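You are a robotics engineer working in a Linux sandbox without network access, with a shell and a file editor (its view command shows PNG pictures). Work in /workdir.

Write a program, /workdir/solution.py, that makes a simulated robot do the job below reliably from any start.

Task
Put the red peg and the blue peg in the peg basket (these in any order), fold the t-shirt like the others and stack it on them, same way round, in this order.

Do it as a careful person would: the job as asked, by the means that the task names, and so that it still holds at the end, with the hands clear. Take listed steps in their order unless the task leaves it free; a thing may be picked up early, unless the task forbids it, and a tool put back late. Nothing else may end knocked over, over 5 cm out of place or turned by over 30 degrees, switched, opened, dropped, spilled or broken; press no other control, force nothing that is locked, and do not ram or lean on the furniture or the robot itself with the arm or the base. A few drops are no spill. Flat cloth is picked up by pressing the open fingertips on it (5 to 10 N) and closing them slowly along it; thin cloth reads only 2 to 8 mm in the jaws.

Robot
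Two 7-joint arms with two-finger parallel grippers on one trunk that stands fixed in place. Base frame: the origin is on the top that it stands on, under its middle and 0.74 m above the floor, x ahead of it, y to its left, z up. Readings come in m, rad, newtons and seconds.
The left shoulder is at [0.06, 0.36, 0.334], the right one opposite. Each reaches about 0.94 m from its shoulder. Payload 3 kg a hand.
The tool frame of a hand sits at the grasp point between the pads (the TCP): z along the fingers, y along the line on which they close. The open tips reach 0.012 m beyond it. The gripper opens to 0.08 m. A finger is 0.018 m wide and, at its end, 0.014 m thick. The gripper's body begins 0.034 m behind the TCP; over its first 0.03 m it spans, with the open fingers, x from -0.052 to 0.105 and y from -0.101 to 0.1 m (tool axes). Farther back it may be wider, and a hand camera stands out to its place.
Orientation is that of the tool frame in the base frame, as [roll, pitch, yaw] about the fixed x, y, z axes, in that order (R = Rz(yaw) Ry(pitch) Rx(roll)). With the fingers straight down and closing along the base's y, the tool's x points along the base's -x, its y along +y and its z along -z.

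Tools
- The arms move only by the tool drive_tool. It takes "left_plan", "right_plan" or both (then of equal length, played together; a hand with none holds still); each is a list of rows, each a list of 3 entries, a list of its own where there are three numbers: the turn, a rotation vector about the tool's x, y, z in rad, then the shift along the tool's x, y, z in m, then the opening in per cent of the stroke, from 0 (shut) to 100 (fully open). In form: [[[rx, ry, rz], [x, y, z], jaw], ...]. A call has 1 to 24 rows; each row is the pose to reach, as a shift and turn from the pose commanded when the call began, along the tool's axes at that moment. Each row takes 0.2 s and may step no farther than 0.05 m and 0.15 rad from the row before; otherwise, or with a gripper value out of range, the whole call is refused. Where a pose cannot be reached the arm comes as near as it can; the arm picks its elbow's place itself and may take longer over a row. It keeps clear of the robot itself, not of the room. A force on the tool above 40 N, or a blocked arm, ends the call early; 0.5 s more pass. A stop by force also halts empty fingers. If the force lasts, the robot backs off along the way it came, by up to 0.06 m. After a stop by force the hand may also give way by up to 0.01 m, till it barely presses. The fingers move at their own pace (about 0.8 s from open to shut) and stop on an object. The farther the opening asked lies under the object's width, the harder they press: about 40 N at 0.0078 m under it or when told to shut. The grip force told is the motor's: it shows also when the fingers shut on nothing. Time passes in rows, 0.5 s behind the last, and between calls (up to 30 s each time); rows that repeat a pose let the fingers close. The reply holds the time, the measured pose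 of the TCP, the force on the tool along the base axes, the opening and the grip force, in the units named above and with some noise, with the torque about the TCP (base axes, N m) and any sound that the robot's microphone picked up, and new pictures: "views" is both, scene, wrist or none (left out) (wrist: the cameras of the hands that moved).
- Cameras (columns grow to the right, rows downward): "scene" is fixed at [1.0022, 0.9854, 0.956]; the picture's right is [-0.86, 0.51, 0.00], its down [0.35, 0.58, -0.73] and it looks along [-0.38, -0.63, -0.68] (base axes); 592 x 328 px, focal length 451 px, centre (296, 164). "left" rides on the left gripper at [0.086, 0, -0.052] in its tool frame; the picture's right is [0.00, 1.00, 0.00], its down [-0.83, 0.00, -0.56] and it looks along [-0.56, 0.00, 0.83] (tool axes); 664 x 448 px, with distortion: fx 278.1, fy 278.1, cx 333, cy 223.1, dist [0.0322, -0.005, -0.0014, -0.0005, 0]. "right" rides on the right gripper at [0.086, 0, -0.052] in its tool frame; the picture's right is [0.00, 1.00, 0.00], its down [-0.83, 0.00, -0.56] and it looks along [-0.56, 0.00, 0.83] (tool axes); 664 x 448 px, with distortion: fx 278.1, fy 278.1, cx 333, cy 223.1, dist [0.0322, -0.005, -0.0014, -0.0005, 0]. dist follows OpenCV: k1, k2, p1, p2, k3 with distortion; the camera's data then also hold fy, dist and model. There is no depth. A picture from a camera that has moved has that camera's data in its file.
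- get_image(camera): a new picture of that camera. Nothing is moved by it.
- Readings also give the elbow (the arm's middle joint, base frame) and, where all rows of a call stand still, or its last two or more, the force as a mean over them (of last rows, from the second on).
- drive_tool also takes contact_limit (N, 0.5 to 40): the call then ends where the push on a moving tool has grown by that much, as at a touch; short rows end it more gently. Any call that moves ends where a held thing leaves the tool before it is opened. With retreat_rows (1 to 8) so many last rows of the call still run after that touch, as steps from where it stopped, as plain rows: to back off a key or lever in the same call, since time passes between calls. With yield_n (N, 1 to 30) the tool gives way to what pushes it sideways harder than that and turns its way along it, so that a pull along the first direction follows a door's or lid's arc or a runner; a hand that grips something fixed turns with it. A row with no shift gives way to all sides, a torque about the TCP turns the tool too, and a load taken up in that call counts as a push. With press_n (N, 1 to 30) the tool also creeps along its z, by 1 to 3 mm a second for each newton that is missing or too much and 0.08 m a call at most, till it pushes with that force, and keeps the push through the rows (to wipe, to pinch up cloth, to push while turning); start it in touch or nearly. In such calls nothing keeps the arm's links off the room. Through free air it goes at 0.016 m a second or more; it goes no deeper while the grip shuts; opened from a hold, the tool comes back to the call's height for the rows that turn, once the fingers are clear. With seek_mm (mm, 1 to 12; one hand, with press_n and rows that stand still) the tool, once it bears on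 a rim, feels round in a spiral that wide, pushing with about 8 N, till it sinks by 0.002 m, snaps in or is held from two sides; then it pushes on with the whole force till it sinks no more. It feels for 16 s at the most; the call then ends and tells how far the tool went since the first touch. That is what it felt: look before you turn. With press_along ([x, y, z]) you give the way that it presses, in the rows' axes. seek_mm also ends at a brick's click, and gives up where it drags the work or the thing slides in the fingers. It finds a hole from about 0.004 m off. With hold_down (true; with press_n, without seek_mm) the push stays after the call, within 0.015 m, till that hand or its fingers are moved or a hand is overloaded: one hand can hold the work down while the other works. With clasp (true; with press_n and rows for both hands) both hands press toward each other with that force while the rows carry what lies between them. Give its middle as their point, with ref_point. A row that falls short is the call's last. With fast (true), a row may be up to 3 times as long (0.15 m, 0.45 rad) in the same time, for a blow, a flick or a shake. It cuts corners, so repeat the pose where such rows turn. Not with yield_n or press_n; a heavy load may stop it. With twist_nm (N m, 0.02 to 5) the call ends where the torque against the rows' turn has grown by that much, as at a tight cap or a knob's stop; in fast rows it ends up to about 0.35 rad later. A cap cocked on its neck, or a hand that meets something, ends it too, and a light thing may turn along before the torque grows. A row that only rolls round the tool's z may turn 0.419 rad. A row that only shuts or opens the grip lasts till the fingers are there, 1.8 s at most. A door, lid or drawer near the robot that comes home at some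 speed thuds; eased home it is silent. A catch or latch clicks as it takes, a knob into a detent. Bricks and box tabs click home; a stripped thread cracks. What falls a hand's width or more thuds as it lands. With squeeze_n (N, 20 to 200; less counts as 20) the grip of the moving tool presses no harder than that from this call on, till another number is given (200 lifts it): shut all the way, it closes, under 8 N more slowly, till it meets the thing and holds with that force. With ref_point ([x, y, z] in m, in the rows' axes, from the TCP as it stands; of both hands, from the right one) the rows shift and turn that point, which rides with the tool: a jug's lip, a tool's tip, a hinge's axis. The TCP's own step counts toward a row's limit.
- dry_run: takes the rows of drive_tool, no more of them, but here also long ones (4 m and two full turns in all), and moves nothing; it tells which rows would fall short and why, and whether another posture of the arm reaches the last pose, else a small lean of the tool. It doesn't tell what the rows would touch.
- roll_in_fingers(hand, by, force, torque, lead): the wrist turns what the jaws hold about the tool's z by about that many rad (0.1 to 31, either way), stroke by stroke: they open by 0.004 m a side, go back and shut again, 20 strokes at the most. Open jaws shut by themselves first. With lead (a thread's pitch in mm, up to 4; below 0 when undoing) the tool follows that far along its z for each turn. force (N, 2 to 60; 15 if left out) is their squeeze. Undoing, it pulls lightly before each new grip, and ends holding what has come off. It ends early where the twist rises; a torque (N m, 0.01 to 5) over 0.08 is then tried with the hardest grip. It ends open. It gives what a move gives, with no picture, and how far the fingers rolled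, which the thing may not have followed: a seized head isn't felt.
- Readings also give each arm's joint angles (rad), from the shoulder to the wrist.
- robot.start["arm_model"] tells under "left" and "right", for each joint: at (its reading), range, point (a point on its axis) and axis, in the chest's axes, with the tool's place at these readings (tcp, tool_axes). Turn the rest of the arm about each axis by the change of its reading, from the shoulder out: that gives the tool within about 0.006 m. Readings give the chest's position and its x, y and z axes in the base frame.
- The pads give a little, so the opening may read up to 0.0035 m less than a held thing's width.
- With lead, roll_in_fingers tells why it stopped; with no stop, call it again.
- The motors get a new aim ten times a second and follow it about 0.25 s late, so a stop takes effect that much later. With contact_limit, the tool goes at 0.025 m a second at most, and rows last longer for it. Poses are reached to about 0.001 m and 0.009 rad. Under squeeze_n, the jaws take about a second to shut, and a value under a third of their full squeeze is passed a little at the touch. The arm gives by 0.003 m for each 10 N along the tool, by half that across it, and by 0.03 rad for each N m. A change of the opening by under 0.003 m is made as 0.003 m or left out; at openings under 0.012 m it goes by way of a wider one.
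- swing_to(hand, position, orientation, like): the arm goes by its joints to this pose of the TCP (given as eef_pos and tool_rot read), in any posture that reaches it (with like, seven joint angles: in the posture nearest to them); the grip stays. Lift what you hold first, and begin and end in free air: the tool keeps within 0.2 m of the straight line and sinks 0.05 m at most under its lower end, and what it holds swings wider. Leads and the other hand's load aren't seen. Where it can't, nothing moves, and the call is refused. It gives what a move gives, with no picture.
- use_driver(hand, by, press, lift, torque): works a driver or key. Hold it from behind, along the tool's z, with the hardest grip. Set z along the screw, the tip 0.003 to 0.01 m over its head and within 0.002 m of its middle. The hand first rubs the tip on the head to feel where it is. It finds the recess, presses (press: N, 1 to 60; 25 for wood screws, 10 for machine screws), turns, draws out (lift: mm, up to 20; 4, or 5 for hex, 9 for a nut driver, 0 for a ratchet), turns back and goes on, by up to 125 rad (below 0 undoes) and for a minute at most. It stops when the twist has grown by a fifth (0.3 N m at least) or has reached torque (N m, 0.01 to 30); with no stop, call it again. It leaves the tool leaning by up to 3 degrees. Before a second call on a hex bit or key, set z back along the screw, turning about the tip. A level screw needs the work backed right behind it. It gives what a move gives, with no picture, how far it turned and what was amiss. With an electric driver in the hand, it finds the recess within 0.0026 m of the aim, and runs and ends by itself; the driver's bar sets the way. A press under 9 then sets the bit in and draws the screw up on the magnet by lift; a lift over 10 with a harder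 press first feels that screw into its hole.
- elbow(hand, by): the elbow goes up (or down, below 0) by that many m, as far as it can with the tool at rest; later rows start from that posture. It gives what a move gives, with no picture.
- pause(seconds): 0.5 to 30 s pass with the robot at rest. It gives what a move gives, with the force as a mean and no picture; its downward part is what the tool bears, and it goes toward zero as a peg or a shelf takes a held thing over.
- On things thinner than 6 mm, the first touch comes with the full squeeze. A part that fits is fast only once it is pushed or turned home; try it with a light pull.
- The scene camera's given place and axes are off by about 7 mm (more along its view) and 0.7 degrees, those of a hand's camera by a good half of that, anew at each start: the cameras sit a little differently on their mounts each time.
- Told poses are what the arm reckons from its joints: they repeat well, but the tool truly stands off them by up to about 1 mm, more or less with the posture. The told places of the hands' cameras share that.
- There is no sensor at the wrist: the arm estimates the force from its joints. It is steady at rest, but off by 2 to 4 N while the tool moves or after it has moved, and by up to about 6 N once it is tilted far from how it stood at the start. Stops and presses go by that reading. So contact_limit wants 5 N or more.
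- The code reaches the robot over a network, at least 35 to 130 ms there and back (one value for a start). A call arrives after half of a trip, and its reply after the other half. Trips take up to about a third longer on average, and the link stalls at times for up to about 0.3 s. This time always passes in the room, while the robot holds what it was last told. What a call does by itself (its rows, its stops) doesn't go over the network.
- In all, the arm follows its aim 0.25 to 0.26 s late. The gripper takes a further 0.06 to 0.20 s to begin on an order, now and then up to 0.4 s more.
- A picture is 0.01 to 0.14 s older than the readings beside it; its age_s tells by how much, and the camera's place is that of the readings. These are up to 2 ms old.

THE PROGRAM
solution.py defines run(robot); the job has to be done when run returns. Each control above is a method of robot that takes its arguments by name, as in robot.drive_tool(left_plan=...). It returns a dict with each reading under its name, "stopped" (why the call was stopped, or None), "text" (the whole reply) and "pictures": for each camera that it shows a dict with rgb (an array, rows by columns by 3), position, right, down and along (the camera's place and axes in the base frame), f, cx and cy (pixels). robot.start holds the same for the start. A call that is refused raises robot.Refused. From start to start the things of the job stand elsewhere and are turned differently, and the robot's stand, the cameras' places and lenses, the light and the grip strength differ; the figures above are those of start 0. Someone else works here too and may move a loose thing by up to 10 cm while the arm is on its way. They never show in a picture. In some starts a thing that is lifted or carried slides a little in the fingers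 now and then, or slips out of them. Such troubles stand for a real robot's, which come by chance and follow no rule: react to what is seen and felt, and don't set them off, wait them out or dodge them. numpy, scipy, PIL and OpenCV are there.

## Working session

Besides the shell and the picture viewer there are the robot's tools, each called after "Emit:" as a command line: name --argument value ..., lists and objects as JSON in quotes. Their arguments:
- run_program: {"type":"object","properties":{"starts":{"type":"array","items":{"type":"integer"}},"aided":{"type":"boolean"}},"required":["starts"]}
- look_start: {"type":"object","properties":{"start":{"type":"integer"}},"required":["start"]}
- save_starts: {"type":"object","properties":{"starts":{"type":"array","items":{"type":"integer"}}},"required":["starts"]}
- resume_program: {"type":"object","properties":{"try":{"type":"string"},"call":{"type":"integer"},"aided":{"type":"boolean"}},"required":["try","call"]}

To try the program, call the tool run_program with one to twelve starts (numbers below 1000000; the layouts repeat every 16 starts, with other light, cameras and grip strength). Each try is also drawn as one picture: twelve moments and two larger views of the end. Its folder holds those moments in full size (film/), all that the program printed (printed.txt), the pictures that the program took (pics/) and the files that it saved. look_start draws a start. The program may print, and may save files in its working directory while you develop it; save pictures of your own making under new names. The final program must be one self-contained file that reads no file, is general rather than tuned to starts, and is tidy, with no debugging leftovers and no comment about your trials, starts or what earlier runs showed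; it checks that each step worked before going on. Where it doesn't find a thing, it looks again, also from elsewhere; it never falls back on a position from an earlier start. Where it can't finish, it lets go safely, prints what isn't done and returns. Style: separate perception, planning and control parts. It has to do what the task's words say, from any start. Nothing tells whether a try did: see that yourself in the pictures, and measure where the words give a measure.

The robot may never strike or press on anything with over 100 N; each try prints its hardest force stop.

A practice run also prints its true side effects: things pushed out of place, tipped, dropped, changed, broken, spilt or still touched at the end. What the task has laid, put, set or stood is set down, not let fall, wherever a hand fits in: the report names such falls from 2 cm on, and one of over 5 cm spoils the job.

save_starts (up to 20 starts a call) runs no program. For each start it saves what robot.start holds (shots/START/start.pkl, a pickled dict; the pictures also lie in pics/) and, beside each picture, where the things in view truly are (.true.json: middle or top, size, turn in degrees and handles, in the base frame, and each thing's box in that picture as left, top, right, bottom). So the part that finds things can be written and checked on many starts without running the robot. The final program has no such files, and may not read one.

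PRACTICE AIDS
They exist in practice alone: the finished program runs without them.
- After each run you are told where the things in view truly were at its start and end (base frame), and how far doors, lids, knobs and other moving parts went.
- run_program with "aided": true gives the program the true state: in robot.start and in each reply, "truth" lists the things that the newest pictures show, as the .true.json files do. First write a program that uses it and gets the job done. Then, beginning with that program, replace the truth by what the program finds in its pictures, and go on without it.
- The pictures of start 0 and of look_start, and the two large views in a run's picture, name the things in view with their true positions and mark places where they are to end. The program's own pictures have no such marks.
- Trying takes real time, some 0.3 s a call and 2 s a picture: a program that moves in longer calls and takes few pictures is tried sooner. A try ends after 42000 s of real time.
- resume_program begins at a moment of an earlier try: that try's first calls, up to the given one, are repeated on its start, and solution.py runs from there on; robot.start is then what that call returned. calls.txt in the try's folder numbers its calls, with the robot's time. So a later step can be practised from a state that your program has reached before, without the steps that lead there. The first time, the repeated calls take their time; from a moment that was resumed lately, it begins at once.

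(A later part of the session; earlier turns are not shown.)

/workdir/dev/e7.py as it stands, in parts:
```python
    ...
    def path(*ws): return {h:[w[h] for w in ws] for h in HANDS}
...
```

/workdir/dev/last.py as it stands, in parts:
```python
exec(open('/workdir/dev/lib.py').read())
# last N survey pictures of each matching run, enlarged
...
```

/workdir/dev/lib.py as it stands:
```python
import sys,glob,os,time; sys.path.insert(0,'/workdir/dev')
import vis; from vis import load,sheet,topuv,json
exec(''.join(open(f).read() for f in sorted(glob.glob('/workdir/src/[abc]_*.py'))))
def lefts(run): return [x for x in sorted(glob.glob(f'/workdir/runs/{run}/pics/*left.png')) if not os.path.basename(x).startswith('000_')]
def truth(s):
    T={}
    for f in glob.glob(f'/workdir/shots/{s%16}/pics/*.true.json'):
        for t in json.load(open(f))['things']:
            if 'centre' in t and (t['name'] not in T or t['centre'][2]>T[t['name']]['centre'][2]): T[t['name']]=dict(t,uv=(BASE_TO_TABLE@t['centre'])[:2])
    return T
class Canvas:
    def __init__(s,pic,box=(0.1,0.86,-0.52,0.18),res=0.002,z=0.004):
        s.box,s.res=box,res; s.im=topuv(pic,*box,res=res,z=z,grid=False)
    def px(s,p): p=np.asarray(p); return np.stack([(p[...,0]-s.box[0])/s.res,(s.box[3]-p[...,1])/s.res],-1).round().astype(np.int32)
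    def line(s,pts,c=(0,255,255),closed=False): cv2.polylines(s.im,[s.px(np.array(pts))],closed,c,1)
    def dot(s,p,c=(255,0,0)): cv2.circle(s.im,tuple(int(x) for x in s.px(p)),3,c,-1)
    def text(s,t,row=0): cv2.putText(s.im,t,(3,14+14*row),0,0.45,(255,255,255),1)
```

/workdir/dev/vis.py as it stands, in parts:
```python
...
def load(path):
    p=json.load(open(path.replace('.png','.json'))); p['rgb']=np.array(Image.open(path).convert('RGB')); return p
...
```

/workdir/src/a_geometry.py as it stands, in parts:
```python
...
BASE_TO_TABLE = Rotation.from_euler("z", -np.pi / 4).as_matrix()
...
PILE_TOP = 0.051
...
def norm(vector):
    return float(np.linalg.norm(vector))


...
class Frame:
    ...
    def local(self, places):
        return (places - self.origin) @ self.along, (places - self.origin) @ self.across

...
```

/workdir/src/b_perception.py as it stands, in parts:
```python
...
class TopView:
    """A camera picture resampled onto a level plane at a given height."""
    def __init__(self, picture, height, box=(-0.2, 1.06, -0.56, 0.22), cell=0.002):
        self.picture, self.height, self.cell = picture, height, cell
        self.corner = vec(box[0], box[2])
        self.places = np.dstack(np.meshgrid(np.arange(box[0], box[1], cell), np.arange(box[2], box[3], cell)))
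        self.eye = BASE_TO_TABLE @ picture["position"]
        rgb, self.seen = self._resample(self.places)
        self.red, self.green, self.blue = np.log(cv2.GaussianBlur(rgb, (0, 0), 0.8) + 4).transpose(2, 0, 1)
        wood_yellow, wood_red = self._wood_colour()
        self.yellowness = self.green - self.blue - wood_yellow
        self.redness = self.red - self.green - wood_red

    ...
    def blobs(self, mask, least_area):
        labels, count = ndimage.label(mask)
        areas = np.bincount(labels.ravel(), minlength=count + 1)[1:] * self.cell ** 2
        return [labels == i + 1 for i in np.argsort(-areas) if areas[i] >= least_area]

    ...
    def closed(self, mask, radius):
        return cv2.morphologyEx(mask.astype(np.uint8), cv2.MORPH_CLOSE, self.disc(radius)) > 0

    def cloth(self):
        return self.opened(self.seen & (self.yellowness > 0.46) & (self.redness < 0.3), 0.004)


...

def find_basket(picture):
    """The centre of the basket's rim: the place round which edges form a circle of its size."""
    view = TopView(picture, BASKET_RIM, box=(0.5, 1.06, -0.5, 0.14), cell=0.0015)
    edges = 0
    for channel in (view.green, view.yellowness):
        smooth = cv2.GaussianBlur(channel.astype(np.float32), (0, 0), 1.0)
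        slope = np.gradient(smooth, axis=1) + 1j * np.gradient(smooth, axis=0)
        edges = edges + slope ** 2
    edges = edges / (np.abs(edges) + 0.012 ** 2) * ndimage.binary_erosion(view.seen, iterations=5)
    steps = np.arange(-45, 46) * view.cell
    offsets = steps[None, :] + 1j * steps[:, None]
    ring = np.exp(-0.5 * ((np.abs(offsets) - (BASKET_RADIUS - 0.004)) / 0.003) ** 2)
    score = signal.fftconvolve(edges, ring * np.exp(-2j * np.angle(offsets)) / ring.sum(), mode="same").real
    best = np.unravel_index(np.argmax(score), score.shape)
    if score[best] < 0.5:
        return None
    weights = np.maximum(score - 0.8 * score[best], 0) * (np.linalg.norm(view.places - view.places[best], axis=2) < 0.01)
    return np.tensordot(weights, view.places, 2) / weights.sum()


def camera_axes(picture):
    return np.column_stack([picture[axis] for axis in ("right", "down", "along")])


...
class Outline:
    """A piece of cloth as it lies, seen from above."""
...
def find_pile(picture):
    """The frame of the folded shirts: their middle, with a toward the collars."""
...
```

View /workdir/view/a.png

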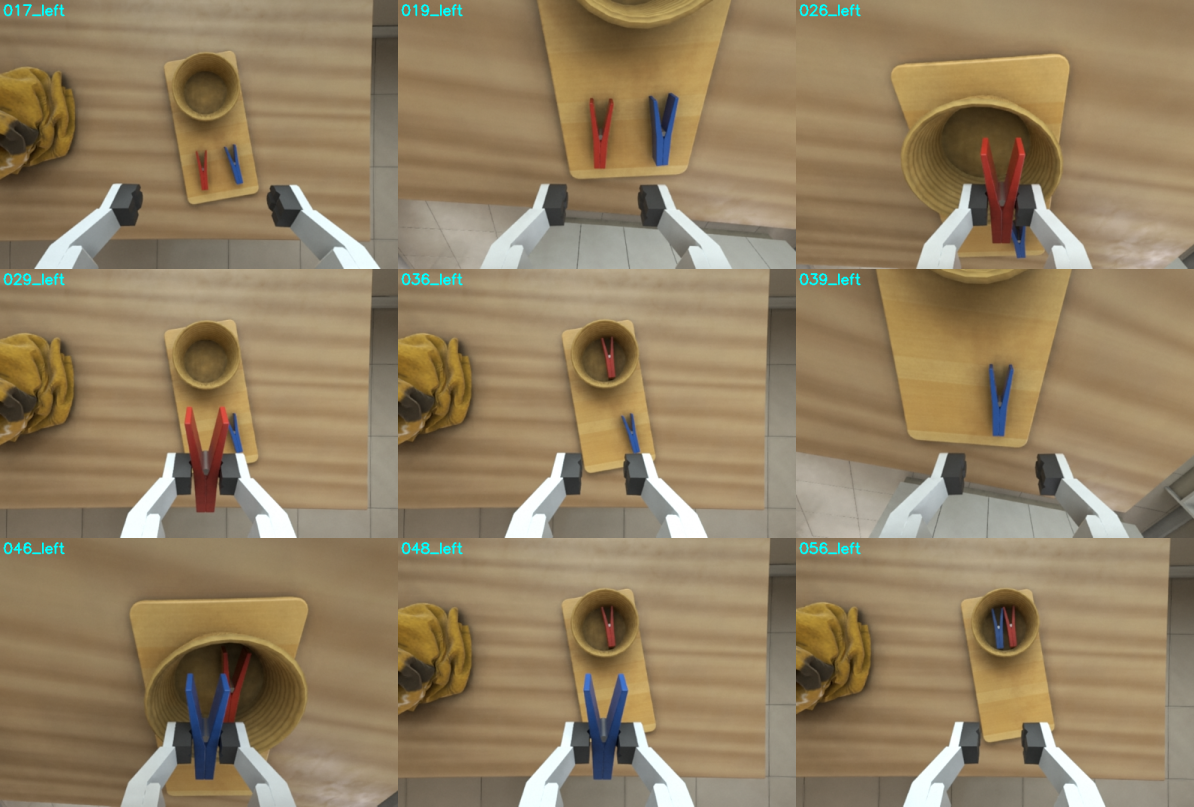

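```bash
cd /workdir; python - <<'E'
exec(open('dev/lib.py').read())
import inspect
src=open('src/b_perception.py').read()
f=src[src.index('def find_basket'):src.index('def camera_axes')].replace('if score[best] < 0.5:\n        return None','').replace('return np.tensordot(weights, view.places, 2) / weights.sum()','return (np.tensordot(weights, view.places, 2) / weights.sum()).round(3), score[best].round(2), score[np.linalg.norm(view.places - view.places[best], axis=2) > 0.02].max().round(2)')
exec(f)
for s in (32,33,37,41):
    for x in lefts(f'012_start{s}')[:16]:
        p=load(x); e=BASE_TO_TABLE@p['position']
        if e[2]<0.2 and e[1]>-0.15 or abs(e[2]-0.33)<0.01 and '017' in x: print(s,os.path.basename(x),e.round(2),find_basket(p))
# print place on the pile
for d in sorted(glob.glob('runs/012_*')+glob.glob('runs/008_*'))[:16]:
    for x in lefts(os.path.basename(d))[:3]:
        p=load(x); e=BASE_TO_TABLE@p['position']
        fr=find_pile(p)
        if fr is not None:
            view = TopView(p, PILE_TOP, box=(-0.25, 0.45, -0.54, 0.04)); o=Outline(view,view.blobs(view.closed(view.cloth(), 0.006), 0.025)[0])
            print(d[5:],e.round(2),fr.origin.round(3),round(np.degrees(fr.angle),1),o.print_place is not None and np.round(fr.local(o.print_place),3))
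E
```

```text
32 017_left.png [ 0.76 -0.26  0.33] (array([ 0.812, -0.18 ]), np.float64(0.88), np.float64(0.58))
32 026_left.png [ 0.85 -0.12  0.14] (array([ 0.811, -0.18 ]), np.float64(0.37), np.float64(0.34))
32 046_left.png [ 0.82 -0.1   0.14] (array([ 0.814, -0.181]), np.float64(0.36), np.float64(0.31))
33 017_left.png [ 0.76 -0.26  0.33] (array([ 0.768, -0.18 ]), np.float64(0.86), np.float64(0.63))
33 026_left.png [ 0.77 -0.1   0.14] (array([ 0.77 , -0.183]), np.float64(0.44), np.float64(0.32))
33 046_left.png [ 0.74 -0.1   0.14] (array([ 0.77 , -0.181]), np.float64(0.44), np.float64(0.37))
37 017_left.png [ 0.76 -0.26  0.33] (array([ 0.746, -0.208]), np.float64(0.87), np.float64(0.64))
37 027_left.png [ 0.74 -0.13  0.14] (array([ 0.747, -0.208]), np.float64(0.43), np.float64(0.35))
37 047_left.png [ 0.72 -0.13  0.14] (array([ 0.751, -0.204]), np.float64(0.46), np.float64(0.35))
41 017_left.png [ 0.76 -0.26  0.33] (array([ 0.8  , -0.181]), np.float64(0.88), np.float64(0.53))
41 027_left.png [ 0.84 -0.11  0.14] (array([ 0.799, -0.184]), np.float64(0.43), np.float64(0.31))
41 046_left.png [ 0.81 -0.1   0.14] (array([ 0.803, -0.182]), np.float64(0.4), np.float64(0.36))
008_start16 [ 0.47 -0.2   0.55] [ 0.131 -0.261] 80.5 [-0.068 -0.006]
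008_start16 [ 0.15 -0.22  0.42] [ 0.115 -0.267] 80.7 [-0.065 -0.001]
008_start17 [ 0.47 -0.2   0.55] [ 0.115 -0.27 ] 103.0 [-0.065 -0.009]
008_start17 [ 0.15 -0.22  0.42] [ 0.099 -0.273] 102.5 [-0.065 -0.003]
008_start18 [ 0.47 -0.2   0.55] [ 0.093 -0.249] 83.6 [-0.07  -0.008]
008_start18 [ 0.15 -0.22  0.42] [ 0.092 -0.252] 87.6 [-0.067 -0.007]
008_start19 [ 0.15 -0.22  0.42] [ 0.034 -0.256] 65.2 [-0.068 -0.005]
008_start20 [ 0.47 -0.2   0.54] [ 0.075 -0.268] 89.9 [-0.068 -0.009]
008_start20 [ 0.15 -0.22  0.41] [ 0.058 -0.269] 90.0 [-0.065 -0.003]
008_start21 [ 0.47 -0.2   0.55] [ 0.106 -0.273] 82.8 [-0.069 -0.006]
008_start21 [ 0.15 -0.22  0.42] [ 0.089 -0.274] 85.8 [-0.066 -0.004]
008_start23 [ 0.47 -0.2   0.55] [ 0.068 -0.245] 65.2 [-0.073 -0.006]
008_start23 [ 0.15 -0.22  0.42] [ 0.059 -0.251] 67.4 [-0.066 -0.004]
008_start24 [ 0.47 -0.2   0.55] [ 0.099 -0.279] 90.9 [-0.068 -0.006]
008_start24 [ 0.15 -0.22  0.42] [ 0.09  -0.283] 90.5 [-0.067 -0.   ]
008_start25 [ 0.47 -0.2   0.55] [ 0.113 -0.24 ] 94.1 [-0.068 -0.007]
008_start25 [ 0.15 -0.22  0.42] [ 0.104 -0.244] 97.8 [-0.066 -0.006]
008_start27 [ 0.47 -0.2   0.55] [ 0.127 -0.268] 66.5 [-0.072 -0.006]
008_start27 [ 0.15 -0.22  0.42] [ 0.122 -0.27 ] 68.3 [-0.067 -0.003]
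008_start28 [ 0.47 -0.2   0.55] [ 0.089 -0.254] 81.0 [-0.07  -0.007]
008_start28 [ 0.15 -0.22  0.42] [ 0.082 -0.26 ] 83.4 [-0.067 -0.003]
008_start29 [ 0.47 -0.2   0.55] [ 0.126 -0.254] 72.0 [-0.069 -0.009]
008_start29 [ 0.15 -0.22  0.42] [ 0.11  -0.255] 73.3 [-0.064 -0.003]
012_start32 [ 0.46 -0.27  0.55] [ 0.119 -0.272] 81.4 [-0.069 -0.007]
012_start32 [ 0.15 -0.25  0.45] [ 0.113 -0.271] 83.7 [-0.067 -0.005]
012_start33 [ 0.46 -0.27  0.55] [ 0.114 -0.269] 103.9 [-0.064 -0.009]
012_start33 [ 0.14 -0.25  0.45] [ 0.105 -0.27 ] 104.0 [-0.065 -0.005]
012_start37 [ 0.46 -0.27  0.55] [ 0.083 -0.279] 83.1 [-0.068 -0.007]
012_start37 [ 0.15 -0.25  0.45] [ 0.079 -0.28 ] 84.3 [-0.066 -0.002]
012_start41 [ 0.46 -0.27  0.55] [ 0.108 -0.242] 96.7 [-0.065 -0.009]
012_start41 [ 0.14 -0.25  0.45] [ 0.103 -0.24 ] 97.1 [-0.066 -0.005]
```

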